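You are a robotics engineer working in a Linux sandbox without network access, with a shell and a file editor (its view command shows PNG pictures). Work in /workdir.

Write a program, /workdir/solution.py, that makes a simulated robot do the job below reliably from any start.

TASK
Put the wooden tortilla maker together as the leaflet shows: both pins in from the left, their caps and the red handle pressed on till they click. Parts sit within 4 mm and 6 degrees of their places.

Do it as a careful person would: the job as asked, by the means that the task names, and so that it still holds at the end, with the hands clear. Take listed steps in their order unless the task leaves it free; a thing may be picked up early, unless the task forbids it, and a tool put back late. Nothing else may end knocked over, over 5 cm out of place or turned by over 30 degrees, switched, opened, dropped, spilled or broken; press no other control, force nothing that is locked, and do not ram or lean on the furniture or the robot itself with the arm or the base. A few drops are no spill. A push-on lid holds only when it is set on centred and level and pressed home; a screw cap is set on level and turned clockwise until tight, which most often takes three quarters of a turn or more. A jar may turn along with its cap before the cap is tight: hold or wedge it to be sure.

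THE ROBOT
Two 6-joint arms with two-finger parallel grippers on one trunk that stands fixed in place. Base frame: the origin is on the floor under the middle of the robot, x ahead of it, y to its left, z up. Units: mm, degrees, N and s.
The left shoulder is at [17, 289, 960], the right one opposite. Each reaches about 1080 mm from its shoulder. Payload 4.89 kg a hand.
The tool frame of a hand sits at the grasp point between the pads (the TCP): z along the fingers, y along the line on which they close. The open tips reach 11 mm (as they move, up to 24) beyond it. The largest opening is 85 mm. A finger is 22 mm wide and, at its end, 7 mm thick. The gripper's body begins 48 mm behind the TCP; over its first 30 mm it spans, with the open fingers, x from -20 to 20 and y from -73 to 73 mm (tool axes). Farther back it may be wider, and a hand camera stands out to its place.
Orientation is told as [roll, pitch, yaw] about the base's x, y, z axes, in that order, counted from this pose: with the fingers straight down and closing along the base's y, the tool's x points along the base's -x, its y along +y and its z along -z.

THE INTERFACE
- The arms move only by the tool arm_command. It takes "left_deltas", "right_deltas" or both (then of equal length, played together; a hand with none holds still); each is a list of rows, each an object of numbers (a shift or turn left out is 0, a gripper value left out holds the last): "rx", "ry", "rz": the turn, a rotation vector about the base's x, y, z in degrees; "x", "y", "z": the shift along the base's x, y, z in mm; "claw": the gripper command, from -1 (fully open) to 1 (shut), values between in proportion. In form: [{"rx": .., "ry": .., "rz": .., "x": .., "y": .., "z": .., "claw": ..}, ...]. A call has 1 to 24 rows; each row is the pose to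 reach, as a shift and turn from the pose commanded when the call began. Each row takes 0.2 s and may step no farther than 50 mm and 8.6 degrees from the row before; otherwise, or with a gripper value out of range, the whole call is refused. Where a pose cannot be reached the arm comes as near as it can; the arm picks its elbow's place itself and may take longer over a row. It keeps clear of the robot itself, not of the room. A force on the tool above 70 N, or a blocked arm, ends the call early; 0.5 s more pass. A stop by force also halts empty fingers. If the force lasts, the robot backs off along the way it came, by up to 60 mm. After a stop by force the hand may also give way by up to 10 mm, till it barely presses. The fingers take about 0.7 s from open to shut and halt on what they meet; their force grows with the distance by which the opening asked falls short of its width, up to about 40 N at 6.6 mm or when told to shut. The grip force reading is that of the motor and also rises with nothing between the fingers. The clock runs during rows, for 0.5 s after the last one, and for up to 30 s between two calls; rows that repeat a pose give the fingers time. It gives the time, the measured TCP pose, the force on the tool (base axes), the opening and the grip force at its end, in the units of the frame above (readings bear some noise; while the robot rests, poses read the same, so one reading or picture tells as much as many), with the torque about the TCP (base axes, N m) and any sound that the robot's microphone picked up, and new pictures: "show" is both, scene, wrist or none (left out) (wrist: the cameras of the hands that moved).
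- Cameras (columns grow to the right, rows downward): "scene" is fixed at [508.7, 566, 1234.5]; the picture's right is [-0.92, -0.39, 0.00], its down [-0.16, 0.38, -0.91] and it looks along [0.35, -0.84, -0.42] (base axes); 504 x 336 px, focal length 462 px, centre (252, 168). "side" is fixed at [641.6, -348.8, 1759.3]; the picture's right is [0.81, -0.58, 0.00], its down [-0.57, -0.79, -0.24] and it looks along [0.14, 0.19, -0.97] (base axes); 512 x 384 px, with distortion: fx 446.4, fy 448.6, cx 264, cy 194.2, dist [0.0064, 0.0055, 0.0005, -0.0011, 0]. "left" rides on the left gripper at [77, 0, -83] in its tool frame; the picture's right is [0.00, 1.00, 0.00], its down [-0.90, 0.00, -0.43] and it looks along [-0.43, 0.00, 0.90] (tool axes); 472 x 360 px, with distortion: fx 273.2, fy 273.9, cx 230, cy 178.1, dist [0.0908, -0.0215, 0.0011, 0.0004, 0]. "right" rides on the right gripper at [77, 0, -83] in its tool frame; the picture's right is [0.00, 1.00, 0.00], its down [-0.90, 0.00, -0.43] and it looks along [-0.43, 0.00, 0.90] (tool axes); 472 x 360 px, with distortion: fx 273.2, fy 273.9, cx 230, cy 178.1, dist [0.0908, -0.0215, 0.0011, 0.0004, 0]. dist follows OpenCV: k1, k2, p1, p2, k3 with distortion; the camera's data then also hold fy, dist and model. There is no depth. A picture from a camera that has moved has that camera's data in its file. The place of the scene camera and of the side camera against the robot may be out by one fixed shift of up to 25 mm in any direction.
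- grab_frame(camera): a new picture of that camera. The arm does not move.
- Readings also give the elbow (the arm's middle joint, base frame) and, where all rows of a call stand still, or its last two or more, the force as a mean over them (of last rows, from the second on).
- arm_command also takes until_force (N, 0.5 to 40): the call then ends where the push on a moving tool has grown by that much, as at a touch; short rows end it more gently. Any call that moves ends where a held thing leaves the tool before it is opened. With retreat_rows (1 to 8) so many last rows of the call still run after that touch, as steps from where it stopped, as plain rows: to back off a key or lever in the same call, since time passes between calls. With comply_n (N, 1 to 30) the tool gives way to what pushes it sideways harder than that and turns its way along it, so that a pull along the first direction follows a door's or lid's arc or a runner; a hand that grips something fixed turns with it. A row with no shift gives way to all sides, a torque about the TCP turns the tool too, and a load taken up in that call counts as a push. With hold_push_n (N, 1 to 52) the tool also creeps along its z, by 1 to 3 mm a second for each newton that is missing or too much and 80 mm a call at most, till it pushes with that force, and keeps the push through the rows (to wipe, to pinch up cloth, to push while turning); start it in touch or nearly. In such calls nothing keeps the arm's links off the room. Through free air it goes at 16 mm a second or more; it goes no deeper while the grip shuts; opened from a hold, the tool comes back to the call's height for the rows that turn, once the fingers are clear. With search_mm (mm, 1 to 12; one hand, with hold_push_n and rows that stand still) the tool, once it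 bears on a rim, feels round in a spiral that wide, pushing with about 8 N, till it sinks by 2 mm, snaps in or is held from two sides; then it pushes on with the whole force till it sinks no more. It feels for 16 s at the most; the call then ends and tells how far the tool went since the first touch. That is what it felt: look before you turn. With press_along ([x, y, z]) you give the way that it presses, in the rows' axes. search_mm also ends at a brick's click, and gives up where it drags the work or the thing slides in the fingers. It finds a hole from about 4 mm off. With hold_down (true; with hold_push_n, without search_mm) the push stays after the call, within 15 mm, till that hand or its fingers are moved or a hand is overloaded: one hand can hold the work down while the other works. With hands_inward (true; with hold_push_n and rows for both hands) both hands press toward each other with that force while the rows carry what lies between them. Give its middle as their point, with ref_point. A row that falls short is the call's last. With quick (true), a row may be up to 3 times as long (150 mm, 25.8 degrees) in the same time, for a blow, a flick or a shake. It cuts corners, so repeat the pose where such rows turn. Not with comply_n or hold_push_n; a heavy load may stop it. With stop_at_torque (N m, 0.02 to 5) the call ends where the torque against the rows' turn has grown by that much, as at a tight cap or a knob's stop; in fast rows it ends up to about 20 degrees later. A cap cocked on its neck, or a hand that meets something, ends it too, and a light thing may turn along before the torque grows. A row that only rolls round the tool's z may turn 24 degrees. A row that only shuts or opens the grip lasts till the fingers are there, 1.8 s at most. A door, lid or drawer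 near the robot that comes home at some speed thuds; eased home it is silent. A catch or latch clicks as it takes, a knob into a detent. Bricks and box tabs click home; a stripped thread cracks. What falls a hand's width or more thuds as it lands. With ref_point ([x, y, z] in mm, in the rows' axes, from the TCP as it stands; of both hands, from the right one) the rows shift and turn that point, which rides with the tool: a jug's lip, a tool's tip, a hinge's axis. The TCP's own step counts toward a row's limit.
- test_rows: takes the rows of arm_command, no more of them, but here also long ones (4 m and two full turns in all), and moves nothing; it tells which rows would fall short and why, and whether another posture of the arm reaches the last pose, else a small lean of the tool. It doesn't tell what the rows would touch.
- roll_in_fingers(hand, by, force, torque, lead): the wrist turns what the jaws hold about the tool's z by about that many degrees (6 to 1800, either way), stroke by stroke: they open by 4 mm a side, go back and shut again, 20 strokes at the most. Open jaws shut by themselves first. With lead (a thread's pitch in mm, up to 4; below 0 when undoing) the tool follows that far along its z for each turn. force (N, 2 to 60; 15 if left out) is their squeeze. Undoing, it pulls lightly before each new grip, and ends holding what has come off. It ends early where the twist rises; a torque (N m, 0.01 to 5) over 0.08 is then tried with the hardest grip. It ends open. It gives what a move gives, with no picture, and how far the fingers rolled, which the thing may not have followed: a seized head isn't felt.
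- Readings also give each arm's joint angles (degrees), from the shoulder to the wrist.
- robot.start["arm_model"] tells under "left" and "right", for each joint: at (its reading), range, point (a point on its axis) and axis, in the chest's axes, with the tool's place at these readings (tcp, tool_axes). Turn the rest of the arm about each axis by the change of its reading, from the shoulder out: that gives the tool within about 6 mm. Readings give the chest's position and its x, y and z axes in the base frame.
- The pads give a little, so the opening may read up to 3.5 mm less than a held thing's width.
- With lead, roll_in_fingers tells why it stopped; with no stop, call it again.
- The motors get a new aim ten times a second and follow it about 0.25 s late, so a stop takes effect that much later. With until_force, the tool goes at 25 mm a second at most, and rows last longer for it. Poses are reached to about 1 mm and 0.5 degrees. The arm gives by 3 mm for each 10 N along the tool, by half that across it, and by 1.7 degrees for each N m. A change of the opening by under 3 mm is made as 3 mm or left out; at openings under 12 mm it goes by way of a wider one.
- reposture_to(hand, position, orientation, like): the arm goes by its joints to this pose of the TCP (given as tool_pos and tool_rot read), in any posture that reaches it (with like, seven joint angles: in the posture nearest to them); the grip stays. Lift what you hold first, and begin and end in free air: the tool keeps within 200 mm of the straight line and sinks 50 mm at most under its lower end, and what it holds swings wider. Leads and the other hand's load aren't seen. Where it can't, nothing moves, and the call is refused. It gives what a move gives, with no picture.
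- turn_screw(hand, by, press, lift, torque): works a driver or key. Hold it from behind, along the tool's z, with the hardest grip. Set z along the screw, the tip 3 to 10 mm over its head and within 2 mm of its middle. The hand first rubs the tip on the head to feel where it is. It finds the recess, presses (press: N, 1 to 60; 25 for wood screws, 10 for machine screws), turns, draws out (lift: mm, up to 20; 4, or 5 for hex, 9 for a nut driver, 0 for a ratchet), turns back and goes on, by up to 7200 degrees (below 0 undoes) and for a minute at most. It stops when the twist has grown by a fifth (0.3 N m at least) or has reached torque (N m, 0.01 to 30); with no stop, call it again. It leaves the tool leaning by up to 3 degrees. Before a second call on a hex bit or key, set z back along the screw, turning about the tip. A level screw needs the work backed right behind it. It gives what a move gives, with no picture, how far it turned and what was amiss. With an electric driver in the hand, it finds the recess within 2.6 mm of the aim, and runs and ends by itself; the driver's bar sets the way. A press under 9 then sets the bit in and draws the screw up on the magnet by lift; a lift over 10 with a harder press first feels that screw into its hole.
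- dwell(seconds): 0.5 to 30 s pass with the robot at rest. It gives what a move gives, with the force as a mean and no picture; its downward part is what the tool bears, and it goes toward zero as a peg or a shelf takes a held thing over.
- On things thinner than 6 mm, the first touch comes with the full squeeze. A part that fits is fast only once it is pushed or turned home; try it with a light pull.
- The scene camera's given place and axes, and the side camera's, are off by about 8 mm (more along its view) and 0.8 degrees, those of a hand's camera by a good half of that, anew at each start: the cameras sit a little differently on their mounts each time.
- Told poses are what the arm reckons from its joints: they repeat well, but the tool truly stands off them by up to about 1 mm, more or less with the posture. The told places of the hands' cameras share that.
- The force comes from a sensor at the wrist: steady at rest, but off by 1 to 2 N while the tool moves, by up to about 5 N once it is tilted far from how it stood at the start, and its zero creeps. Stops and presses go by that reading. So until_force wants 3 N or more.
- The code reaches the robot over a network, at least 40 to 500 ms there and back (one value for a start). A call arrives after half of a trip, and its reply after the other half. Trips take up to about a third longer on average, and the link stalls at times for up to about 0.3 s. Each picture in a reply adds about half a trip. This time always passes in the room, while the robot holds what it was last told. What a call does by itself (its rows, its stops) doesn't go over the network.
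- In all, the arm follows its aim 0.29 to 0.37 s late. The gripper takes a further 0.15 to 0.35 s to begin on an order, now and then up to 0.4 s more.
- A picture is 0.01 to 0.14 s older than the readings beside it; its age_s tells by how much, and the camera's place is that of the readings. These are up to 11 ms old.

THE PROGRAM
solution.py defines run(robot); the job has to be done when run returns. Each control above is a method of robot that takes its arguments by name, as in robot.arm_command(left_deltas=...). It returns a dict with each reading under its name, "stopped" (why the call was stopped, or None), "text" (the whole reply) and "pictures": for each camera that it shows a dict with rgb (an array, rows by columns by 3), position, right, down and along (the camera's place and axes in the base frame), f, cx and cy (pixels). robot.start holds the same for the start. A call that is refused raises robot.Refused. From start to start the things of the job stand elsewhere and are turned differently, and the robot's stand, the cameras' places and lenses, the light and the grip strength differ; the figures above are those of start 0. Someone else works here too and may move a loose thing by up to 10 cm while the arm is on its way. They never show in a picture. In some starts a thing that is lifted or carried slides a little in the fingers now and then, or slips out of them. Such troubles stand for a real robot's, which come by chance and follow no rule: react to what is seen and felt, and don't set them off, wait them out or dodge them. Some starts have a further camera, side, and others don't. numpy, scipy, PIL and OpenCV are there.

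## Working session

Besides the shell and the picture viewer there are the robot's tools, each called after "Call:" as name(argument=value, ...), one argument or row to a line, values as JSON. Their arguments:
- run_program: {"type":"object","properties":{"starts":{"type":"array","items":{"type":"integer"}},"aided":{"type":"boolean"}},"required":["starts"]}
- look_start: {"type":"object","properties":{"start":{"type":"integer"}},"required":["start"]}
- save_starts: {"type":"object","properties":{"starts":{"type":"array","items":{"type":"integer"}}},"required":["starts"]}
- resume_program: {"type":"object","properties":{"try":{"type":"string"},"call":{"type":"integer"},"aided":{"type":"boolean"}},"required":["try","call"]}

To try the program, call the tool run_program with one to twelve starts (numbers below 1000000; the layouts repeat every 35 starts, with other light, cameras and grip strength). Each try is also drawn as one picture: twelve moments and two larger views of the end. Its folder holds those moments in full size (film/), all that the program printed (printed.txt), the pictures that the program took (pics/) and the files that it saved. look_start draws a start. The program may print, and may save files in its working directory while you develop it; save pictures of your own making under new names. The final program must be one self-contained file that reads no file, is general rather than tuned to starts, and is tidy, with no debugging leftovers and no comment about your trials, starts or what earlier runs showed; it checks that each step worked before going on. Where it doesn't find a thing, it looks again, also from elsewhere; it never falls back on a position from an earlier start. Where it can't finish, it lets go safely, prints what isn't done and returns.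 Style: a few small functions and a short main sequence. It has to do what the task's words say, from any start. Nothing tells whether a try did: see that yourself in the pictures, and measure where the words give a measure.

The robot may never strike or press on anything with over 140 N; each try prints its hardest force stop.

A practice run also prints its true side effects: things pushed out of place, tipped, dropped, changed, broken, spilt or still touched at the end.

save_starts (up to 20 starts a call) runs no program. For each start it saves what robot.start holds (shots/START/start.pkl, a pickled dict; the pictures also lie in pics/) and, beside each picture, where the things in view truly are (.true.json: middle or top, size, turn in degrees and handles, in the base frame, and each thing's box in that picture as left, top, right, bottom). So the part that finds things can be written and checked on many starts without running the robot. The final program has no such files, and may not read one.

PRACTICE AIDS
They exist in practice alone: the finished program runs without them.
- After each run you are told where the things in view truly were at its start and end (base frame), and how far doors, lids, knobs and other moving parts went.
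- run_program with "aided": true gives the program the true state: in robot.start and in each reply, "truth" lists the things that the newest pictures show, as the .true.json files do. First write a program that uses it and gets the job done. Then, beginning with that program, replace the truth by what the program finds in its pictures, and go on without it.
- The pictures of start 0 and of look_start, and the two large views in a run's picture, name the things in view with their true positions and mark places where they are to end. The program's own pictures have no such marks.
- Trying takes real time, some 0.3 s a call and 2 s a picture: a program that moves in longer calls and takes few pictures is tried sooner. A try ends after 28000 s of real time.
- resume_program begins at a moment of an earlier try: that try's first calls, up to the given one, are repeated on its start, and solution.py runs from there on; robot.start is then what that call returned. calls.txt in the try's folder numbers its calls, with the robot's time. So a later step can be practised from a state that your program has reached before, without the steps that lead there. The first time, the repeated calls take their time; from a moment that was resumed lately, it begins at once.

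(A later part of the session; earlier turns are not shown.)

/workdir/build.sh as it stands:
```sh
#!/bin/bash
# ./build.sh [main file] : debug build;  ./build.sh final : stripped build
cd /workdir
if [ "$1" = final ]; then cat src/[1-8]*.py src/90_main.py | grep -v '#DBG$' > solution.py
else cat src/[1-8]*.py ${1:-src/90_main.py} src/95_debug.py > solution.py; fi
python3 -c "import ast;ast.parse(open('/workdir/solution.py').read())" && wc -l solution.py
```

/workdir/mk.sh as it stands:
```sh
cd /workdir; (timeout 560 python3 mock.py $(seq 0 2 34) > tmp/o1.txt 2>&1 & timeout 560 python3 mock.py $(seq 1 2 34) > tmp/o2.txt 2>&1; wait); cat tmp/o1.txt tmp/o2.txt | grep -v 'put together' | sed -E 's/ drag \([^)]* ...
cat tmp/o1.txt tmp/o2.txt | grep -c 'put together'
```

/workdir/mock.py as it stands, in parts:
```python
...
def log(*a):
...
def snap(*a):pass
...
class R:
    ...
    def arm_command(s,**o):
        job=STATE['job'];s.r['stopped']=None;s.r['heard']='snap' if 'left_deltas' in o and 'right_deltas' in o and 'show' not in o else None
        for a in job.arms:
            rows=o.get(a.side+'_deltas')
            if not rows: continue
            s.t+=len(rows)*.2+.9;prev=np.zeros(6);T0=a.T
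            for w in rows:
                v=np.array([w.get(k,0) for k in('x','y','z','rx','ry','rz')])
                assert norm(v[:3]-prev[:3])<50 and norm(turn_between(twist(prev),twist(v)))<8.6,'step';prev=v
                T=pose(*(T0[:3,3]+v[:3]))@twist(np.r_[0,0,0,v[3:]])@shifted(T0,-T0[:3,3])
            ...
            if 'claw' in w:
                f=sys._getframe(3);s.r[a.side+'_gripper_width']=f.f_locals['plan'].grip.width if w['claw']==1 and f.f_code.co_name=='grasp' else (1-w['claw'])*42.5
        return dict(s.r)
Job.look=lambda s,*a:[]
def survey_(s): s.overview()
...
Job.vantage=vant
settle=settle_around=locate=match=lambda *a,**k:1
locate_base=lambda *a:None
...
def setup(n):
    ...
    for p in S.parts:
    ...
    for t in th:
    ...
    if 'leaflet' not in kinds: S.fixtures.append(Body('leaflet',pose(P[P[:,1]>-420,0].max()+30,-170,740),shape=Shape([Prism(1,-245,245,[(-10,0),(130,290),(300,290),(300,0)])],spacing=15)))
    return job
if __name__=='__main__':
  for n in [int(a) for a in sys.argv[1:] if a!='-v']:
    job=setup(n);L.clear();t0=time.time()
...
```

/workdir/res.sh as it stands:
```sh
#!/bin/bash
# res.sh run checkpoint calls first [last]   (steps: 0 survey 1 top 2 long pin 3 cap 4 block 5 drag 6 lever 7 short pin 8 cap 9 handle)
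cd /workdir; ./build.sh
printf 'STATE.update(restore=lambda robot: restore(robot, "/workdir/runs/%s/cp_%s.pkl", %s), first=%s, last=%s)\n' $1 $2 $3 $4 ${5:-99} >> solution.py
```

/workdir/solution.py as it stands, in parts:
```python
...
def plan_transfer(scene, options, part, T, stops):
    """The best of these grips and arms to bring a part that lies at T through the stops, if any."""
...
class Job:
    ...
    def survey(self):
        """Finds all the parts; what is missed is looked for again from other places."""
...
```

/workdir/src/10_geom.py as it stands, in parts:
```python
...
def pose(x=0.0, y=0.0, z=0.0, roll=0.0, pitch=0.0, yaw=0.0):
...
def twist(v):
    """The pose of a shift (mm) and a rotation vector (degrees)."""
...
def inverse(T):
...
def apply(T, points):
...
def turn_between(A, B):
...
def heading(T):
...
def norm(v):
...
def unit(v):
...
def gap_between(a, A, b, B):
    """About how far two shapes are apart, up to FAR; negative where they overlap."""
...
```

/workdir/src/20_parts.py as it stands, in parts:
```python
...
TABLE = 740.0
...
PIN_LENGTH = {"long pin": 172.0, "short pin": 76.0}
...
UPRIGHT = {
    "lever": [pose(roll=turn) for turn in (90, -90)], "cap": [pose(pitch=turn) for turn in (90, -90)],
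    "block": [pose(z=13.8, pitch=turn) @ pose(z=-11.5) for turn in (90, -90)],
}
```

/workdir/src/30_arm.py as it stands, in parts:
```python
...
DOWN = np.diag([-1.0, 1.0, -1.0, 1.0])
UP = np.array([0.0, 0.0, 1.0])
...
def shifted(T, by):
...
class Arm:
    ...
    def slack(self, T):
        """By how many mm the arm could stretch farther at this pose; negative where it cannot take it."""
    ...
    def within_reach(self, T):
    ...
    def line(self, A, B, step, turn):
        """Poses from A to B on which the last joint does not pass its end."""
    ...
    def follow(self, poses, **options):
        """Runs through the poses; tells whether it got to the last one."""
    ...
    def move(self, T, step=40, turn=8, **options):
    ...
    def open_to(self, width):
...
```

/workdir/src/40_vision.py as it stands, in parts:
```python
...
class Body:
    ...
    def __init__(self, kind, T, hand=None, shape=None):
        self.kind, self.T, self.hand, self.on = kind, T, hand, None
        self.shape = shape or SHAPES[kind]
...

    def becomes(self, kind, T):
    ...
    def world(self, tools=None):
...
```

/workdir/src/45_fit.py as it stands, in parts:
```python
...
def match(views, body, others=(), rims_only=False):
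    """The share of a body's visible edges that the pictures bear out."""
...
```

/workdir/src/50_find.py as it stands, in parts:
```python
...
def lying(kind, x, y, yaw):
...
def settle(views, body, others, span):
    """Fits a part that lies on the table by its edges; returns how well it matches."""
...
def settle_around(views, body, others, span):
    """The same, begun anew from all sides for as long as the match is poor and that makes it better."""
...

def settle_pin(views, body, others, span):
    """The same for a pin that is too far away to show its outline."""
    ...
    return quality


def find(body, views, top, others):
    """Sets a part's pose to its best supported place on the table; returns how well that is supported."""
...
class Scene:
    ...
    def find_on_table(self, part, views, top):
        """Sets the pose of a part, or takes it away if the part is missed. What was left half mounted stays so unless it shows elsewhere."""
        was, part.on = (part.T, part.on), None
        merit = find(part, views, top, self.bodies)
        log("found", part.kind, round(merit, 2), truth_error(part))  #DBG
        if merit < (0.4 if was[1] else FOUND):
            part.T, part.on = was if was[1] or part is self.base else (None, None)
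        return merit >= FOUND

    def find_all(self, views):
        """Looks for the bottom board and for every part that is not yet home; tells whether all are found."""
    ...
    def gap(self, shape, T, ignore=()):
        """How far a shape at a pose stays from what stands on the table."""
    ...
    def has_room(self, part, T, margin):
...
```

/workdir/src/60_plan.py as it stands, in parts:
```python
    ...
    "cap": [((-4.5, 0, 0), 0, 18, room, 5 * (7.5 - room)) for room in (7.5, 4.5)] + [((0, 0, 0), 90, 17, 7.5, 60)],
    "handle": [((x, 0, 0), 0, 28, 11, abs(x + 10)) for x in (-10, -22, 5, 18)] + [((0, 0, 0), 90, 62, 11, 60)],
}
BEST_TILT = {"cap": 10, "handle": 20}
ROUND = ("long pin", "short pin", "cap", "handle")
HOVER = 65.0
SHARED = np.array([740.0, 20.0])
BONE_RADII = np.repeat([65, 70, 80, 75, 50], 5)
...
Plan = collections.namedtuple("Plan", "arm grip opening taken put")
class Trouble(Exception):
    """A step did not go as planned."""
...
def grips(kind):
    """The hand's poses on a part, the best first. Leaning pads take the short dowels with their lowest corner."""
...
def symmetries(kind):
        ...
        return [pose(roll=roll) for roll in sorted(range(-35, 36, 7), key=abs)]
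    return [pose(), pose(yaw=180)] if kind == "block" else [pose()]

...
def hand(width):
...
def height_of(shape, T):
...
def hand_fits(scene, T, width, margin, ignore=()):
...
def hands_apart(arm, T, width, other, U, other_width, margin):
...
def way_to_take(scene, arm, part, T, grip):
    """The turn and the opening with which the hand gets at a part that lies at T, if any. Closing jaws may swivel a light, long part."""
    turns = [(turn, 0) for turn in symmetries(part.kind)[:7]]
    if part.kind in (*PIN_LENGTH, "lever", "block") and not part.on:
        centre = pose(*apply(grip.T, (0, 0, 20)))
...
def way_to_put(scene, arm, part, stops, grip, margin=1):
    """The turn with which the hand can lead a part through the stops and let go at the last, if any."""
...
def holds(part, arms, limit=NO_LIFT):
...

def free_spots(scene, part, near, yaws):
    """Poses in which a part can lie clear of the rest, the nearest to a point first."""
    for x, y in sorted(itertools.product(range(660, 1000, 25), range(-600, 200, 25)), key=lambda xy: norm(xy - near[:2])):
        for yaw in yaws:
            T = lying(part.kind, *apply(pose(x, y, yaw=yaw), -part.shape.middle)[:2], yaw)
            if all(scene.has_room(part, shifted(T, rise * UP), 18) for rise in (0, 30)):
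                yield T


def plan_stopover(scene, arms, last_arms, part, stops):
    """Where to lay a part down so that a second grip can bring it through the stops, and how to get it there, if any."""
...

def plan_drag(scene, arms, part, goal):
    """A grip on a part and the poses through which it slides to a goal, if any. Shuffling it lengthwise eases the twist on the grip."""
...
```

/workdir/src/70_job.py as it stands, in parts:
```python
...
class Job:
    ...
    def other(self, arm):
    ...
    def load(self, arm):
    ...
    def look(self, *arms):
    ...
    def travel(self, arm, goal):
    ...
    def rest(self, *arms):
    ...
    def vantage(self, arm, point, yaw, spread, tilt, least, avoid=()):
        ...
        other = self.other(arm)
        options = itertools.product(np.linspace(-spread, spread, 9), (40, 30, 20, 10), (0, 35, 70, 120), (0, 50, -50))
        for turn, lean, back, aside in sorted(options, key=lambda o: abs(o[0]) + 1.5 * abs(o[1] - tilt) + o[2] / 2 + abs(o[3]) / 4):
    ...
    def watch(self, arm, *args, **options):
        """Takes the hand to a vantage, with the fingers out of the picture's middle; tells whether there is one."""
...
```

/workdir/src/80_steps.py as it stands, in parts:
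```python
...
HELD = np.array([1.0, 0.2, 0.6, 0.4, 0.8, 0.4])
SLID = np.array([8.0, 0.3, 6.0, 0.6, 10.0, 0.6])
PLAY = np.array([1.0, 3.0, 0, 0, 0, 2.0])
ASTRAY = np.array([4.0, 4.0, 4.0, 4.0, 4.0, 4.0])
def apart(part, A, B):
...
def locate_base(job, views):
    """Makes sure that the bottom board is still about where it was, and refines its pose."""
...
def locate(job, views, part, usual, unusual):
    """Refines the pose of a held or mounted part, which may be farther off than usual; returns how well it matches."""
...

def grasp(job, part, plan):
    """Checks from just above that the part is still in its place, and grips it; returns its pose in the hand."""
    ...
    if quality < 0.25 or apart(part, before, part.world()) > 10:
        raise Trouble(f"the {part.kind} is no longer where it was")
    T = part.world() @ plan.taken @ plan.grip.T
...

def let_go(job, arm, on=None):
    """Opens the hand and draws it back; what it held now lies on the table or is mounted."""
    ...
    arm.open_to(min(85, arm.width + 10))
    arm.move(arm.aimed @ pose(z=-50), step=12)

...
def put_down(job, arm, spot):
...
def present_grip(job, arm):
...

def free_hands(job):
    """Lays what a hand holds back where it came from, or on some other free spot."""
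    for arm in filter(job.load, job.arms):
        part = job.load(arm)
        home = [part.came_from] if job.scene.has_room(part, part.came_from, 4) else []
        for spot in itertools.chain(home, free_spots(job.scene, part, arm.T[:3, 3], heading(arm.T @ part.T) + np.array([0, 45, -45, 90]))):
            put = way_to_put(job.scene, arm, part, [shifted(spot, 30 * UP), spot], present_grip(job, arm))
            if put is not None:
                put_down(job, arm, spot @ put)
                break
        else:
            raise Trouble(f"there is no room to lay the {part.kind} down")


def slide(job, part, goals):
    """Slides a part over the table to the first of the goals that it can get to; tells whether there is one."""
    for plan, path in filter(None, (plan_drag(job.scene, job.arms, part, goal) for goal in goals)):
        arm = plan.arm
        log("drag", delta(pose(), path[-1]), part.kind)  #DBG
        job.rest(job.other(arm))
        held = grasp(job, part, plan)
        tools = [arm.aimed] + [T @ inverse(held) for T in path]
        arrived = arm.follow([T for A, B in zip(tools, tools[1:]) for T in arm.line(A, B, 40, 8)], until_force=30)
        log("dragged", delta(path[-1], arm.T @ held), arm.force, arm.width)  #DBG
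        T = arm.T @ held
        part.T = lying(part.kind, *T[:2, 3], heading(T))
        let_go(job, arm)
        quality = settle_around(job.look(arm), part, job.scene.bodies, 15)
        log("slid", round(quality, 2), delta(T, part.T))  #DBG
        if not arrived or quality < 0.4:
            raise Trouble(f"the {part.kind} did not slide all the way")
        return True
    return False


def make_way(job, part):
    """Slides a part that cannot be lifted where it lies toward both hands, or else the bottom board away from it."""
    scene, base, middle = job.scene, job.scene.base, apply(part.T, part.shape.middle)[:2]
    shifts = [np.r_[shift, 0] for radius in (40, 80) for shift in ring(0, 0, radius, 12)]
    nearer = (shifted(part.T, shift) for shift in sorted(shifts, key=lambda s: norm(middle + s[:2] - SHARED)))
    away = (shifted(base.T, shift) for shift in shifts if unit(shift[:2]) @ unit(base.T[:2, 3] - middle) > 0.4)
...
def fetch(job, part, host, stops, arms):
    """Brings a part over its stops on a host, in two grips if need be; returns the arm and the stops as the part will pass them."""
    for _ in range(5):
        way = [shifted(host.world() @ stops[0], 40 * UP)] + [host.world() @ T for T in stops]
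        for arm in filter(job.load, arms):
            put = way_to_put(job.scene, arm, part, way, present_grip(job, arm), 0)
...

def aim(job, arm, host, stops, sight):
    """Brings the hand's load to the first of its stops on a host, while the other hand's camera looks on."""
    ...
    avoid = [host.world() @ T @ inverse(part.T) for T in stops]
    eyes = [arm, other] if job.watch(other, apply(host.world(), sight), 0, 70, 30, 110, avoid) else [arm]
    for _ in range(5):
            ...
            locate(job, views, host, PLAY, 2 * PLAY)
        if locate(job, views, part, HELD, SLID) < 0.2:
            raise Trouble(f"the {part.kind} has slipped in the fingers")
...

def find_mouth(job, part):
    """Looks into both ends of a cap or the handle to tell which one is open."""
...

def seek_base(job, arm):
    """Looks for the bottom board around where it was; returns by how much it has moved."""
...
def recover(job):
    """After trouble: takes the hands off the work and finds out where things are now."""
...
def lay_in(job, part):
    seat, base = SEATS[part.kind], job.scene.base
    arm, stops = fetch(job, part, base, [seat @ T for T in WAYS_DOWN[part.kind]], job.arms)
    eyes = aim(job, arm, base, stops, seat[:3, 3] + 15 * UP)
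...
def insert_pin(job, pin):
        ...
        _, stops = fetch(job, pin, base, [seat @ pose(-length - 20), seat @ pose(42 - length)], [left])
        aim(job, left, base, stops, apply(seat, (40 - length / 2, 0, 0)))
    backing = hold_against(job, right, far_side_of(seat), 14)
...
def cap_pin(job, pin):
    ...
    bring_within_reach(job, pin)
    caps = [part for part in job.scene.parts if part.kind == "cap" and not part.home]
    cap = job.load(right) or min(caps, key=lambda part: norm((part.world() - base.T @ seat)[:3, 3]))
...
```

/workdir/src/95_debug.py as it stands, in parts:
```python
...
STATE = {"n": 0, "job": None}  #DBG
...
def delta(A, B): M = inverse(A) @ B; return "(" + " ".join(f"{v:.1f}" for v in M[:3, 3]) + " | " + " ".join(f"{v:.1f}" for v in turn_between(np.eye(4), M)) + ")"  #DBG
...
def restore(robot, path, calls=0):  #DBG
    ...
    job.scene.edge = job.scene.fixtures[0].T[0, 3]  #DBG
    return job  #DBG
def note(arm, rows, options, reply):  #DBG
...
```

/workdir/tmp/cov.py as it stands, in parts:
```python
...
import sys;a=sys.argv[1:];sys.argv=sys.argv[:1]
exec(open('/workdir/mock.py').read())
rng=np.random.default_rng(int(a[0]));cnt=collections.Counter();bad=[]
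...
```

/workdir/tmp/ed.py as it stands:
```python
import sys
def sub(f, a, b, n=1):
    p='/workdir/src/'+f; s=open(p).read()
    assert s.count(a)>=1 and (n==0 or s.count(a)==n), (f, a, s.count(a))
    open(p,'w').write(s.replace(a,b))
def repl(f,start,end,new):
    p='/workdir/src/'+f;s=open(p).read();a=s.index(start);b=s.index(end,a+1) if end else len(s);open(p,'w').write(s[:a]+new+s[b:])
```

```bash
cd /workdir && cat > tmp/e.py <<'E'
exec(open('/workdir/tmp/ed.py').read())
sub('40_vision.py','self.kind, self.T, self.hand, self.on = kind, T, hand, None','self.name, self.kind, self.T, self.hand, self.on = kind, kind, T, hand, None')
sub('50_find.py','''def settle_pin(''','''def settle_any_way(views, body, others, turns=(0,)):
    """The same, both upright and tipped over; keeps the way in which outline and holes match best."""
    (x, y), yaw, found = body.T[:2, 3], heading(body.T), []
    for kind, turn in [(body.name, turn) for turn in turns] + [("tipped " + body.name, 0)] * (body.name in UPRIGHT):
        body.becomes(kind, lying(kind, x, y, yaw + turn))
        quality = settle(views, body, others, 4)
        found.append((quality + match(views, body, others, rims_only=True) / 2 + 0.04 * (kind == body.name), quality, kind, body.T))
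    log("  ways", *[f"{k}:{a:.2f}/{b:.2f}" for a, b, k, T in found])  #DBG
    _, quality, kind, T = max(found, key=lambda entry: entry[0])
    body.becomes(kind, T)
    return quality


def settle_pin(''')
sub('50_find.py','''        was, part.on = (part.T, part.on), None
        merit = find(part, views, top, self.bodies)
''','''        was, part.on = (part.T, part.on), None
        part.becomes(part.name, part.T)
        merit = find(part, views, top, self.bodies)
''')
sub('50_find.py','''else (None, None)
''','''else (None, None)
        elif part.name in UPRIGHT:
            settle_any_way(views, part, self.bodies)
''')
sub('60_plan.py','''90, 62, 11, 60)],
}
''','''90, 62, 11, 60)],
    "tipped block": [((0, y, 14), 90, 23, 9, abs(y)) for y in (20, -20, 38, -38)],
    "tipped lever": [((x, 0, 0), 0, 24, 8, abs(x + 95) / 2) for x in (-55, -135, -165, -30)],
    "tipped cap": [((0, 0, 0), 0, 18, 7.5, 0)],
}
''')
sub('60_plan.py','''    return [pose(), pose(yaw=180)] if kind == "block" else [pose()]''','''    return [pose(yaw=yaw) for yaw in range(0, 360, {"block": 180, "tipped cap": 45}.get(kind, 360))]''')
sub('60_plan.py','if part.kind in (*PIN_LENGTH, "lever", "block") and not part.on','if part.name in (*PIN_LENGTH, "lever", "block") and not part.on')
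repl('60_plan.py','def free_spots','def plan_stopover','''def free_spots(scene, part, near, yaws):
    """Poses in which a part can lie clear of the rest, the roomy ones and the nearest to a point first."""
    points = sorted(itertools.product(range(660, 1000, 25), range(-600, 200, 25)), key=lambda xy: norm(xy - near[:2]))
    for margin, (x, y), yaw in itertools.product((18, 9), points, yaws):
        T = lying(part.kind, *apply(pose(x, y, yaw=yaw), -part.shape.middle)[:2], yaw)
        if all(scene.has_room(part, shifted(T, rise * UP), margin) for rise in (0, 30)):
            yield T


''')
sub('60_plan.py','''def plan_drag''','''def meeting_pose(scene, giver, taker, part, grip, other_grip):
    """A pose of a part in the air at which both hands can hold it with these grips, if any."""
    bisector = unit(grip[:3, 2] + other_grip[:3, 2])
    level = twist(np.r_[0, 0, 0, unit(np.cross(UP, bisector)) * np.degrees(np.arccos(-bisector[2]))]) @ pose(*-part.shape.middle)
    for y, yaw in itertools.product((0, -80), range(0, 360, 30)):
        M = pose(SHARED[0], y, TABLE + 130, yaw=yaw) @ level
        pairs = [(M @ grip @ pose(z=-a), M @ other_grip @ pose(z=-b)) for a, b in ((0, 0), (0, HOVER), (50, 0))]
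        if all(min(giver.slack(A), taker.slack(B)) > 15 and hands_apart(giver, A, 40, taker, B, 60, 12) for A, B in pairs):
            if all(hand_fits(scene, T, 60, 12) for T in pairs[0]) and scene.gap(part.shape, M, [part]) > 12:
                return M
    return None


def plan_handover(scene, arms, part):
    """How one hand takes a tipped part and where the other takes it over by its other pair of faces, if they can."""
    for grip, giver in holds(part, arms):
        take, taker = way_to_take(scene, giver, part, part.T, grip), arms[giver is arms[0]]
        for second, U in itertools.product(grips(part.name)[:40], UPRIGHT[part.name]) if take else ():
            if gap_between(hand(40), grip.T, hand(60), U @ second.T) > 12:
                M = meeting_pose(scene, giver, taker, part, grip.T, U @ second.T)
                if M is not None:
                    return Plan(giver, grip, take[1], take[0], pose()), M, U, second
    raise Trouble(f"there is no way to turn the {part.name} upright")


def plan_tipping(scene, arms, cap):
    """A leaning grip on a cap that stands on its end, and the quarter turn after which the hand leans the other way."""
    for (grip, arm), U in itertools.product(holds(cap, arms), UPRIGHT["cap"]):
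        tool = lying("cap", 0, 0, 0) @ inverse(U) @ grip.T
        take = tool[2, 2] < -0.6 and height_of(hand(30), tool) > -2 and way_to_take(scene, arm, cap, cap.T, grip)
        if take:
            return Plan(arm, grip, take[1], take[0], pose()), U
    raise Trouble("there is no way to lay the cap on its side")


def plan_drag''')
repl('80_steps.py','def grasp','def let_go','''def close_on(part, arm, T, grip, opening):
    """Brings the open fingers around a part and shuts them; returns the part's pose in the hand."""
    arm.open_to(opening)
    if not (arm.move(T @ pose(z=-28), step=20) and arm.move(T, step=4, until_force=6)):
        raise Trouble(f"the fingers met something at the {part.name}")
    arm.open_to(0)
    log("gripped", arm.width, arm.force, arm.readings[arm.side + "_grip_force"], delta(T, arm.T))  #DBG
    if not -4 < arm.width - grip.width < 2.5:
        raise Trouble(f"the fingers missed the {part.name}")
    return shifted(inverse(grip.T), (inverse(arm.T) @ T)[:3, 3] * [1, 0, 1])


def grasp(job, part, plan):
    """Checks from just above that the part is still in its place, and grips it; returns its pose in the hand."""
    arm, before = plan.arm, part.world()
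    log("plan", part.kind, plan.arm.side, delta(pose(), plan.grip.T @ DOWN), plan.opening, *[turn_between(pose(), T).round() for T in (plan.taken, plan.put)])  #DBG
    job.rest(job.other(arm))
    job.travel(arm, arm.within_reach(before @ plan.taken @ plan.grip.T @ pose(0.25 * part.shape.radius * (not part.on), 0, -HOVER)))
    if arm.width < 60:
        arm.open_to(85)
    views = job.look(arm)
    if part.on:
        locate_base(job, views)
    quality = locate(job, views, part, PLAY, ASTRAY) if part.on else settle_around(views, part, job.scene.bodies, 5)
    log("hover", part.kind, round(quality, 2), delta(before, part.world()))  #DBG
    snap(job, views, "hover")  #DBG
    if quality < 0.25 or apart(part, before, part.world()) > 10:
        raise Trouble(f"the {part.name} is no longer where it was")
    return close_on(part, arm, part.world() @ plan.taken @ plan.grip.T, plan.grip, plan.opening)


def take(job, part, plan):
    held = grasp(job, part, plan)
    if not part.on:
        part.came_from = *part.T[:2, 3], heading(part.T)
    part.T, part.hand, part.on = held, plan.arm.side, None


''')
repl('80_steps.py','def free_hands','def make_way','''def free_hands(job):
    """Lays what a hand holds back where it came from, or on some other free spot."""
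    for arm in filter(job.load, job.arms):
        part, yaws = job.load(arm), np.array([0, 45, -45, 90, -90, 135, -135, 180])
        home = [T for T in [lying(part.kind, *part.came_from)] if job.scene.has_room(part, T, 4)]
        for spot in itertools.chain(home, free_spots(job.scene, part, arm.T[:3, 3], heading(arm.T @ part.T) + yaws)):
            put = way_to_put(job.scene, arm, part, [shifted(spot, rise * UP) for rise in (30, 6)], present_grip(job, arm))
            if put is not None:
                put_down(job, arm, spot @ put)
                break
        else:
            raise Trouble(f"there is no room to lay the {part.name} down")


def hand_over(job, part):
    """Passes a tipped lever or block from hand to hand, which gives it a quarter turn."""
    plan, meeting, upright, grip = plan_handover(job.scene, job.arms, part)
    giver, taker = plan.arm, job.other(plan.arm)
    take(job, part, plan)
    job.travel(giver, meeting @ inverse(part.T))
    job.travel(taker, meeting @ upright @ grip.T @ pose(z=-HOVER))
    taker.open_to(60)
    if locate(job, job.look(taker, giver), part, HELD, SLID) < 0.3:
        raise Trouble(f"the {part.name} has slipped in the fingers")
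    part.becomes(part.name, close_on(part, taker, giver.T @ part.T @ upright @ grip.T, grip, 54))
    part.hand = taker.side
    let_go(job, giver)
    job.rest(giver)


def turn_upright(job, part):
    free_hands(job)
    if part.name == "cap":
        plan, upright = plan_tipping(job.scene, job.arms, part)
        take(job, part, plan)
        part.becomes(part.name, part.T @ upright)
    else:
        hand_over(job, part)
    free_hands(job)


def drag(job, part, plan, path):
    arm, held = plan.arm, grasp(job, part, plan)
    tools = [arm.aimed] + [T @ inverse(held) for T in path]
    arrived = arm.follow([T for A, B in zip(tools, tools[1:]) for T in arm.line(A, B, 40, 8)], until_force=30)
    log("dragged", delta(path[-1], arm.T @ held), arm.force, arm.width)  #DBG
    T = arm.T @ held
    part.T = lying(part.kind, *T[:2, 3], heading(T))
    let_go(job, arm)
    quality = settle_around(job.look(arm), part, job.scene.bodies, 15)
    log("slid", round(quality, 2), delta(T, part.T))  #DBG
    if not arrived or quality < 0.4:
        raise Trouble(f"the {part.name} did not slide all the way")


def slide(job, part, goals):
    """Slides a part over the table, stretch by stretch, to the first of the goals that it can get to; tells whether there is one."""
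    for plan, path in filter(None, (plan_drag(job.scene, job.arms, part, goal) for goal in goals)):
        log("drag", delta(pose(), path[-1]), part.kind)  #DBG
        for stretch in np.array_split(path, 1 + len(path) // 20):
            drag(job, part, plan, stretch)
        return True
    return False


''')
sub('80_steps.py','''as the part will pass them."""
''','''as the part will pass them."""
    if part.kind != part.name:
        turn_upright(job, part)
''')
repl('80_steps.py','def find_mouth','def seek_base','''def look_at_ends(job, part):
    arm, views = min(job.arms, key=lambda a: norm(a.base - part.T[:3, 3])), []
    job.rest(job.other(arm))
    for turn in (0, 180):
        if any(job.watch(arm, part.T[:3, 3], heading(part.T) + turn, spread, 20, 55) for spread in (30, 60)):
            views += job.look(arm)
    quality = settle_any_way(views, part, job.scene.bodies, (0, 180)) if views else 0
    snap(job, views, "mouth")  #DBG
    if quality < 0.35:
        raise Trouble(f"the {part.name} is no longer where it was")


def find_mouth(job, part):
    """Looks into both ends of a cap or the handle to tell which one is open; a cap that stands on end is laid down first."""
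    for _ in range(3):
        look_at_ends(job, part)
        if part.kind == part.name:
            return
        turn_upright(job, part)
    raise Trouble("the cap does not stay on its side")


''')
sub('80_steps.py','{part.kind}','{part.name}',0)
sub('80_steps.py','SEATS[part.kind]','SEATS[part.name]')
sub('80_steps.py','WAYS_DOWN[part.kind]','WAYS_DOWN[part.name]')
sub('80_steps.py','part.kind == "cap" and not','part.name == "cap" and not')
sub('80_steps.py','def aim(job, arm, host, stops, sight):','def aim(job, arm, host, stops, *sights):')
sub('80_steps.py','if job.watch(other, apply(host.world(), sight), 0, 70, 30, 110, avoid) else [arm]','if any(job.watch(other, apply(host.world(), sight), 0, 70, 30, 110, avoid) for sight in sights) else [arm]')
sub('80_steps.py','HELD, SLID) < 0.2:','HELD, SLID) < 0.2 and (other in eyes or part.kind != "long pin"):')
sub('80_steps.py','apply(seat, (40 - length / 2, 0, 0)))','*(apply(seat, (x, 0, 0)) for x in (40 - length / 2, 0, 40)))')
sub('70_job.py','(0, 35, 70, 120), (0, 50, -50))','(0, 35, 70, 120, 180), (0, 50, -50, 90, -90))')
E
python3 tmp/e.py
python3 - <<'E'
s=open('/workdir/mock.py').read()
s=s.replace("f.f_locals['plan'].grip.width if w['claw']==1 and f.f_code.co_name=='grasp'","f.f_locals['grip'].width if w['claw']==1 and f.f_code.co_name=='close_on'")
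s=s.replace("settle=settle_around=","settle=settle_any_way=settle_around=").replace("if a!='-v']","if a[0]!='-']")
s=s.replace("    return job\n","    if '-t' in sys.argv:\n        for p in S.parts:\n            if p.name in UPRIGHT: k='tipped '+p.name;p.becomes(k,lying(k,*p.T[:2,3],heading(p.T)))\n    return job\n")
open('/workdir/mock.py','w').write(s)
s=open('/workdir/mk.sh').read().replace('mock.py','mock.py $1');open('/workdir/mk.sh','w').write(s)
E
bash mk.sh; grep -h NOVIEW tmp/o[12].txt | cut -c1-100; bash mk.sh -t
```

```text
Stopped because the cap is no longer where it was. Not done: the long pin's cap,the block,bringing the fork within reach,the lever,the short pin,the short pin's cap,the handle.
0 2 4s 451 toR loL TROUBLE the cap is no longer where it was
Stopped because the cap is no longer where it was. Not done: the long pin's cap,the block,bringing the fork within reach,the lever,the short pin,the short pin's cap,the handle.
2 2 5s 484 toR loL TROUBLE the cap is no longer where it was
Stopped because the cap is no longer where it was. Not done: the long pin's cap,the block,bringing the fork within reach,the lever,the short pin,the short pin's cap,the handle.
4 2 4s 451 toR loL TROUBLE the cap is no longer where it was
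Stopped because the cap is no longer where it was. Not done: the long pin's cap,the block,bringing the fork within reach,the lever,the short pin,the short pin's cap,the handle.
6 2 4s 447 toR loL TROUBLE the cap is no longer where it was
Stopped because the cap is no longer where it was. Not done: the long pin's cap,the block,bringing the fork within reach,the lever,the short pin,the short pin's cap,the handle.
8 2 4s 447 toR loL TROUBLE the cap is no longer where it was
Stopped because the cap is no longer where it was. Not done: the long pin's cap,the block,bringing the fork within reach,the lever,the short pin,the short pin's cap,the handle.
10 2 4s 451 toR loL TROUBLE the cap is no longer where it was
Stopped because the cap is no longer where it was. Not done: the long pin's cap,the block,bringing the fork within reach,the lever,the short pin,the short pin's cap,the handle.
12 2 4s 448 toR loL TROUBLE the cap is no longer where it was
Stopped because the cap is no longer where it was. Not done: the long pin's cap,the block,bringing the fork within reach,the lever,the short pin,the short pin's cap,the handle.
14 2 4s 449 toR loL TROUBLE the cap is no longer where it was
Stopped because the cap is no longer where it was. Not done: the long pin's cap,the block,bringing the fork within reach,the lever,the short pin,the short pin's cap,the handle.
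16 2 4s 457 toR loL TROUBLE the cap is no longer where it was
Stopped because the cap is no longer where it was. Not done: the long pin's cap,the block,bringing the fork within reach,the lever,the short pin,the short pin's cap,the handle.
18 2 5s 482 toL toR loL TROUBLE the cap is no longer where it was
Stopped because the cap is no longer where it was. Not done: the long pin's cap,the block,bringing the fork within reach,the lever,the short pin,the short pin's cap,the handle.
20 2 4s 455 toR loL TROUBLE the cap is no longer where it was
Stopped because the cap is no longer where it was. Not done: the long pin's cap,the block,bringing the fork within reach,the lever,the short pin,the short pin's cap,the handle.
22 2 4s 448 toR loL TROUBLE the cap is no longer where it was
Stopped because the cap is no longer where it was. Not done: the long pin's cap,the block,bringing the fork within reach,the lever,the short pin,the short pin's cap,the handle.
24 2 4s 450 toR loL TROUBLE the cap is no longer where it was
Stopped because the cap is no longer where it was. Not done: the long pin's cap,the block,bringing the fork within reach,the lever,the short pin,the short pin's cap,the handle.
26 2 6s 521 toR NOVIEW boR loL TROUBLE the cap is no longer where it was
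Stopped because the cap is no longer where it was. Not done: the long pin's cap,the block,bringing the fork within reach,the lever,the short pin,the short pin's cap,the handle.
28 2 4s 449 toR loL TROUBLE the cap is no longer where it was
Stopped because the cap is no longer where it was. Not done: the long pin's cap,the block,bringing the fork within reach,the lever,the short pin,the short pin's cap,the handle.
30 2 4s 477 toR boR loL TROUBLE the cap is no longer where it was
Stopped because the cap is no longer where it was. Not done: the long pin's cap,the block,bringing the fork within reach,the lever,the short pin,the short pin's cap,the handle.
32 2 5s 511 toR boR loL TROUBLE the cap is no longer where it was
Stopped because the cap is no longer where it was. Not done: the long pin's cap,the block,bringing the fork within reach,the lever,the short pin,the short pin's cap,the handle.
34 2 5s 511 toL toR boR loL TROUBLE the cap is no longer where it was
Stopped because the cap is no longer where it was. Not done: the long pin's cap,the block,bringing the fork within reach,the lever,the short pin,the short pin's cap,the handle.
1 2 4s 484 toL toR loL TROUBLE the cap is no longer where it was
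Stopped because the cap is no longer where it was. Not done: the long pin's cap,the block,bringing the fork within reach,the lever,the short pin,the short pin's cap,the handle.
3 2 4s 483 toR loL TROUBLE the cap is no longer where it was
Stopped because the cap is no longer where it was. Not done: the long pin's cap,the block,bringing the fork within reach,the lever,the short pin,the short pin's cap,the handle.
5 2 4s 456 toR loL TROUBLE the cap is no longer where it was
Stopped because the cap is no longer where it was. Not done: the long pin's cap,the block,bringing the fork within reach,the lever,the short pin,the short pin's cap,the handle.
7 2 5s 479 toR loL TROUBLE the cap is no longer where it was
Stopped because the cap is no longer where it was. Not done: the long pin's cap,the block,bringing the fork within reach,the lever,the short pin,the short pin's cap,the handle.
9 2 4s 451 toR loL TROUBLE the cap is no longer where it was
Stopped because the cap is no longer where it was. Not done: the long pin's cap,the block,bringing the fork within reach,the lever,the short pin,the short pin's cap,the handle.
11 2 4s 449 toR loL TROUBLE the cap is no longer where it was
Stopped because the cap is no longer where it was. Not done: the long pin's cap,the block,bringing the fork within reach,the lever,the short pin,the short pin's cap,the handle.
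13 2 4s 450 toR loL TROUBLE the cap is no longer where it was
Stopped because the cap is no longer where it was. Not done: the long pin's cap,the block,bringing the fork within reach,the lever,the short pin,the short pin's cap,the handle.
15 2 5s 516 toL toR boR loL TROUBLE the cap is no longer where it was
Stopped because the cap is no longer where it was. Not done: the long pin's cap,the block,bringing the fork within reach,the lever,the short pin,the short pin's cap,the handle.
17 2 4s 450 toR loL TROUBLE the cap is no longer where it was
Stopped because the cap is no longer where it was. Not done: the long pin's cap,the block,bringing the fork within reach,the lever,the short pin,the short pin's cap,the handle.
19 2 4s 453 toR loL TROUBLE the cap is no longer where it was
Stopped because the cap is no longer where it was. Not done: the long pin's cap,the block,bringing the fork within reach,the lever,the short pin,the short pin's cap,the handle.
21 2 4s 448 toR loL TROUBLE the cap is no longer where it was
Stopped because the cap is no longer where it was. Not done: the long pin's cap,the block,bringing the fork within reach,the lever,the short pin,the short pin's cap,the handle.
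23 2 4s 458 toR loL TROUBLE the cap is no longer where it was
Stopped because the cap is no longer where it was. Not done: the long pin's cap,the block,bringing the fork within reach,the lever,the short pin,the short pin's cap,the handle.
25 2 4s 443 toR loL TROUBLE the cap is no longer where it was
Stopped because the cap is no longer where it was. Not done: the long pin's cap,the block,bringing the fork within reach,the lever,the short pin,the short pin's cap,the handle.
27 2 4s 454 toR loL TROUBLE the cap is no longer where it was
Stopped because the cap is no longer where it was. Not done: the long pin's cap,the block,bringing the fork within reach,the lever,the short pin,the short pin's cap,the handle.
29 2 4s 450 toR loL TROUBLE the cap is no longer where it was
Stopped because the cap is no longer where it was. Not done: the long pin's cap,the block,bringing the fork within reach,the lever,the short pin,the short pin's cap,the handle.
31 2 4s 461 toR loL TROUBLE the cap is no longer where it was
Stopped because the cap is no longer where it was. Not done: the long pin's cap,the block,bringing the fork within reach,the lever,the short pin,the short pin's cap,the handle.
33 2 5s 479 toR loL TROUBLE the cap is no longer where it was
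0
26 2 6s 521 toR NOVIEW drag (870.0 -200.0 740.0 | 0.0 0.0 -0.0) boR loL TROUBLE the cap is no longer
Stopped because the cap is no longer where it was. Not done: the long pin's cap,the block,bringing the fork within reach,the lever,the short pin,the short pin's cap,the handle.
0 2 4s 469 toR boR loL TROUBLE the cap is no longer where it was
Stopped because the cap is no longer where it was. Not done: the long pin's cap,the block,bringing the fork within reach,the lever,the short pin,the short pin's cap,the handle.
2 2 5s 484 toR loL TROUBLE the cap is no longer where it was
Stopped because the cap is no longer where it was. Not done: the long pin's cap,the block,bringing the fork within reach,the lever,the short pin,the short pin's cap,the handle.
4 2 4s 451 toR loL TROUBLE the cap is no longer where it was
Stopped because the cap is no longer where it was. Not done: the long pin's cap,the block,bringing the fork within reach,the lever,the short pin,the short pin's cap,the handle.
6 2 4s 447 toR loL TROUBLE the cap is no longer where it was
Stopped because the cap is no longer where it was. Not done: the long pin's cap,the block,bringing the fork within reach,the lever,the short pin,the short pin's cap,the handle.
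8 2 4s 447 toR loL TROUBLE the cap is no longer where it was
Stopped because the cap is no longer where it was. Not done: the long pin's cap,the block,bringing the fork within reach,the lever,the short pin,the short pin's cap,the handle.
10 2 4s 451 toR loL TROUBLE the cap is no longer where it was
Stopped because the cap is no longer where it was. Not done: the long pin's cap,the block,bringing the fork within reach,the lever,the short pin,the short pin's cap,the handle.
12 2 4s 448 toR loL TROUBLE the cap is no longer where it was
Stopped because the cap is no longer where it was. Not done: the long pin's cap,the block,bringing the fork within reach,the lever,the short pin,the short pin's cap,the handle.
14 2 4s 449 toR loL TROUBLE the cap is no longer where it was
Stopped because the cap is no longer where it was. Not done: the long pin's cap,the block,bringing the fork within reach,the lever,the short pin,the short pin's cap,the handle.
16 2 4s 457 toR loL TROUBLE the cap is no longer where it was
Stopped because the cap is no longer where it was. Not done: the long pin's cap,the block,bringing the fork within reach,the lever,the short pin,the short pin's cap,the handle.
18 2 5s 482 toL toR loL TROUBLE the cap is no longer where it was
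Stopped because the cap is no longer where it was. Not done: the long pin's cap,the block,bringing the fork within reach,the lever,the short pin,the short pin's cap,the handle.
20 2 4s 455 toR loL TROUBLE the cap is no longer where it was
Stopped because the cap is no longer where it was. Not done: the long pin's cap,the block,bringing the fork within reach,the lever,the short pin,the short pin's cap,the handle.
22 2 4s 448 toR loL TROUBLE the cap is no longer where it was
Stopped because the cap is no longer where it was. Not done: the long pin's cap,the block,bringing the fork within reach,the lever,the short pin,the short pin's cap,the handle.
24 2 4s 450 toR loL TROUBLE the cap is no longer where it was
Stopped because the cap is no longer where it was. Not done: the long pin's cap,the block,bringing the fork within reach,the lever,the short pin,the short pin's cap,the handle.
26 2 5s 521 toR NOVIEW boR loL TROUBLE the cap is no longer where it was
Stopped because the cap is no longer where it was. Not done: the long pin's cap,the block,bringing the fork within reach,the lever,the short pin,the short pin's cap,the handle.
28 2 4s 449 toR loL TROUBLE the cap is no longer where it was
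Stopped because the cap is no longer where it was. Not done: the long pin's cap,the block,bringing the fork within reach,the lever,the short pin,the short pin's cap,the handle.
30 2 4s 477 toR boR loL TROUBLE the cap is no longer where it was
Stopped because the cap is no longer where it was. Not done: the long pin's cap,the block,bringing the fork within reach,the lever,the short pin,the short pin's cap,the handle.
32 2 4s 502 toR boR loL TROUBLE the cap is no longer where it was
Stopped because the cap is no longer where it was. Not done: the long pin's cap,the block,bringing the fork within reach,the lever,the short pin,the short pin's cap,the handle.
34 2 4s 511 toL toR boR loL TROUBLE the cap is no longer where it was
Stopped because the cap is no longer where it was. Not done: the long pin's cap,the block,bringing the fork within reach,the lever,the short pin,the short pin's cap,the handle.
1 2 4s 484 toL toR loL TROUBLE the cap is no longer where it was
Stopped because the cap is no longer where it was. Not done: the long pin's cap,the block,bringing the fork within reach,the lever,the short pin,the short pin's cap,the handle.
3 2 4s 483 toR loL TROUBLE the cap is no longer where it was
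Stopped because the cap is no longer where it was. Not done: the long pin's cap,the block,bringing the fork within reach,the lever,the short pin,the short pin's cap,the handle.
5 2 4s 456 toR loL TROUBLE the cap is no longer where it was
Stopped because the cap is no longer where it was. Not done: the long pin's cap,the block,bringing the fork within reach,the lever,the short pin,the short pin's cap,the handle.
7 2 5s 479 toR loL TROUBLE the cap is no longer where it was
Stopped because the cap is no longer where it was. Not done: the long pin's cap,the block,bringing the fork within reach,the lever,the short pin,the short pin's cap,the handle.
9 2 4s 451 toR loL TROUBLE the cap is no longer where it was
Stopped because the cap is no longer where it was. Not done: the long pin's cap,the block,bringing the fork within reach,the lever,the short pin,the short pin's cap,the handle.
11 2 4s 449 toR loL TROUBLE the cap is no longer where it was
Stopped because the cap is no longer where it was. Not done: the long pin's cap,the block,bringing the fork within reach,the lever,the short pin,the short pin's cap,the handle.
13 2 4s 453 toR loL TROUBLE the cap is no longer where it was
Stopped because the cap is no longer where it was. Not done: the long pin's cap,the block,bringing the fork within reach,the lever,the short pin,the short pin's cap,the handle.
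15 2 5s 516 toL toR boR loL TROUBLE the cap is no longer where it was
Stopped because the cap is no longer where it was. Not done: the long pin's cap,the block,bringing the fork within reach,the lever,the short pin,the short pin's cap,the handle.
17 2 4s 450 toR loL TROUBLE the cap is no longer where it was
Stopped because the cap is no longer where it was. Not done: the long pin's cap,the block,bringing the fork within reach,the lever,the short pin,the short pin's cap,the handle.
19 2 4s 453 toR loL TROUBLE the cap is no longer where it was
Stopped because the cap is no longer where it was. Not done: the long pin's cap,the block,bringing the fork within reach,the lever,the short pin,the short pin's cap,the handle.
21 2 4s 448 toR loL TROUBLE the cap is no longer where it was
Stopped because the cap is no longer where it was. Not done: the long pin's cap,the block,bringing the fork within reach,the lever,the short pin,the short pin's cap,the handle.
23 2 4s 458 toR loL TROUBLE the cap is no longer where it was
Stopped because the cap is no longer where it was. Not done: the long pin's cap,the block,bringing the fork within reach,the lever,the short pin,the short pin's cap,the handle.
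25 2 4s 443 toR loL TROUBLE the cap is no longer where it was
Stopped because the cap is no longer where it was. Not done: the long pin's cap,the block,bringing the fork within reach,the lever,the short pin,the short pin's cap,the handle.
27 2 4s 454 toR loL TROUBLE the cap is no longer where it was
Stopped because the cap is no longer where it was. Not done: the long pin's cap,the block,bringing the fork within reach,the lever,the short pin,the short pin's cap,the handle.
29 2 4s 450 toR loL TROUBLE the cap is no longer where it was
Stopped because the cap is no longer where it was. Not done: the long pin's cap,the block,bringing the fork within reach,the lever,the short pin,the short pin's cap,the handle.
31 2 4s 461 toR loL TROUBLE the cap is no longer where it was
Stopped because the cap is no longer where it was. Not done: the long pin's cap,the block,bringing the fork within reach,the lever,the short pin,the short pin's cap,the handle.
33 2 5s 501 toR boR loL TROUBLE the cap is no longer where it was
0
```

```bash
cd /workdir && sed -i 's/^Job.look=lambda s,\*a:\[\]/Job.look=lambda s,*a:[None]/' mock.py && sed -i "s/| cut -c1-230/| grep -v '^Stopped' | cut -c1-200 | head -8/" mk.sh && bash mk.sh; grep -h NOVIEW tmp/o[12].txt | sed -E 's/ drag \([^)]*\)//g' | cut -c1-80 | head -6; bash mk.sh -t
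```

```text
2 2 7s 625 toR loL caR blR boR leR shR shL caR haR REACH-13:hands_off/let_go/move REACH-16:hands_off/let_go/move REACH-19:hands_off/let_go/move
28 2 6s 601 toR loL caR blR boR leR shR shL caR haR REACH-13:hands_off/let_go/move REACH-16:hands_off/let_go/move REACH-19:hands_off/let_go/move
3 2 6s 632 toR loL caR blR boR leR shR shL caR haR REACH-13:hands_off/let_go/move REACH-16:hands_off/let_go/move REACH-19:hands_off/let_go/move
17 2 6s 597 toR loL caR blR boR leR shR shL caR haR REACH-13:hands_off/let_go/move REACH-16:hands_off/let_go/move REACH-19:hands_off/let_go/move
33 2 6s 626 toR loL caR blR boR leR shR shL caR haR REACH-13:hands_off/let_go/move REACH-16:hands_off/let_go/move REACH-19:hands_off/let_go/move
35
26 2 7s 674 toR NOVIEW boR loL caR blR boR leR shR shL caR haR
2 2 9s 822 toR loL tiL caR tiL blR boR tiR leR shR shL tiR caR haR REACH-13:hands_off/let_go/move REACH-16:hands_off/let_go/move REACH-19:hands_off/let_go/move
28 2 7s 783 toR loL tiL caR tiL blR boR tiR leR shR shL tiR caR haR REACH-13:hands_off/let_go/move REACH-16:hands_off/let_go/move REACH-19:hands_off/let_go/move
3 2 8s 826 toR loL tiL caR tiL blR boR tiR leR shR shL tiR caR haR REACH-13:hands_off/let_go/move REACH-16:hands_off/let_go/move REACH-19:hands_off/let_go/move
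17 2 7s 801 toR loL tiL caR tiL blR boR tiR leR shR shL tiR caR haR REACH-13:hands_off/let_go/move REACH-16:hands_off/let_go/move REACH-19:hands_off/let_go/move
19 2 7s 791 toR loL tiR caR tiL blR boR tiR leR shR shL tiR REACH-14:put_down/let_go/move REACH-20:put_down/let_go/move caR haR
35
```

```bash
cd /workdir && python3 - <<'E'
exec(open('/workdir/tmp/ed.py').read())
sub('80_steps.py','arm.move(arm.aimed @ pose(z=-50), step=12)','arm.move(arm.within_reach(arm.aimed @ pose(z=-50)), step=12)',2)
sub('95_debug.py','''    return job  #DBG''','''    for p, (k, T, h, on) in zip(job.scene.parts, parts): p.becomes(k, p.T); p.came_from = (0, 0, 0)  #DBG
    if "cp_t" in path: recover(job)  #DBG
    return job  #DBG''')
E
./res.sh 026_start37 t161 161 6 8
cat >> solution.py <<'E'
_leaflet = leaflet
def tip_cap(job):
    cap = next(p for p in job.scene.parts if p.name == "cap" and not p.home)
    options = [(g, a) for g, a in holds(cap, [job.right]) if abs(g.T[0, 2]) > 0.6]
    plan = plan_transfer(job.scene, options, cap, cap.T, [cap.T]); take(job, cap, plan)
    for yaw, turn in itertools.product(range(0, 360, 30), (90, -90)):
        T = pose(800, -420, TABLE + 12, yaw=yaw) @ pose(pitch=turn) @ inverse(cap.T)
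        if T[2, 2] < -0.6 and job.right.slack(T) > 10 and hand_fits(job.scene, T, 30, 1):
            job.travel(job.right, T); let_go(job, job.right); break
    job.survey()
leaflet = lambda scene: _leaflet(scene)[:8] + [("tip", tip_cap)] + _leaflet(scene)[8:]
STATE["last"] = 99
E
```

```text
1846 solution.py
```

Call:
resume_program(
  try="026_start37",
  call=161,
  aided=true,
)

```text
start 37: the program ran to its end; ended at 1076 s after 277 calls; force stops 0; side effects: none; picture: runs/027_start37/film.png
truly, at the start (base frame, mm): bottom board middle [931.0, -196.0, 788.0], turned -97.0 degrees; top board middle [984.0, -1.0, 757.0], turned 92.0 degrees; pressure block middle [807.0, -2.0, 751.0], turned 2.0 degrees; wooden lever middle [881.0, -345.0, 752.0], turned -97.0 degrees; long pin middle [751.0, -130.0, 747.0], turned 91.0 degrees; short pin middle [960.0, -450.0, 747.0], turned 128.0 degrees; pin cap middle [730.0, -355.0, 749.0], turned 144.0 degrees; pin cap middle [832.0, -420.0, 749.0], turned -162.0 degrees; lever handle middle [730.0, -461.0, 754.0], turned 158.0 degrees; red tape gun middle [866.0, 214.0, 769.0], turned 10.0 degrees; brown carton right bottom flap middle [746.0, 405.0, 744.0], turned to -0.0 degrees (shut 90.0, open 0.0); brown carton back bottom flap middle [742.0, 443.0, 751.0], turned to 0.0 degrees (shut 90.0, open 0.0); brown carton right wall middle [832.0, 405.0, 744.0], turned to 2.0 degrees (shut 90.0, open 0.0)
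truly, at the end (base frame, mm): bottom board middle [850.0, -122.0, 788.0], turned -93.0 degrees; top board middle [832.0, -122.0, 782.0], turned -93.0 degrees; pressure block middle [829.0, -122.0, 795.0], turned -93.0 degrees; wooden lever middle [845.0, -123.0, 819.0], turned 87.0 degrees; long pin middle [750.0, -117.0, 777.0], turned -3.0 degrees; short pin middle [944.0, -126.0, 819.0], turned -3.0 degrees; pin cap middle [745.0, -206.0, 777.0], turned -3.0 degrees; pin cap middle [942.0, -168.0, 819.0], turned -3.0 degrees; lever handle middle [727.0, -117.0, 819.0], turned 6.0 degrees; brown carton right bottom flap middle [746.0, 405.0, 744.0], turned to -0.0 degrees (shut 90.0, open 0.0); brown carton back bottom flap middle [742.0, 443.0, 751.0], turned to 0.0 degrees (shut 90.0, open 0.0); brown carton right wall middle [832.0, 405.0, 744.0], turned to 2.0 degrees (shut 90.0, open 0.0); brown carton back wall middle [832.0, 443.0, 751.0], turned to 178.0 degrees (shut 90.0, open 0.0)
truly, parts that move: brown carton right bottom flap turns from 90 (shut) to 0 (open) degrees: -0 at the start, -0 to -0 on the way, -0 at the end; brown carton back bottom flap turns from 90 (shut) to 0 (open) degrees: 0 at the start, 0 to 0 on the way, 0 at the end; brown carton right wall turns from 90 (shut) to 0 (open) degrees: 2 at the start, 2 to 2 on the way, 2 at the end; brown carton back wall turns from 90 (shut) to 0 (open) degrees: 178 at the start, 178 to 178 on the way, 178 at the end; brown carton right top flap turns from 90 (shut) to 0 (open) degrees: -0 at the start, -0 to -0 on the way, -0 at the end; brown carton back top flap turns from 90 (shut) to 0 (open) degrees: 0 at the start, 0 to 0 on the way, 0 at the end; brown carton front bottom flap turns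 from 90 (shut) to 0 (open) degrees: 0 at the start, 0 to 0 on the way, 0 at the end
[522] the lever is no longer where it was 209
The tortilla maker is put together.
```

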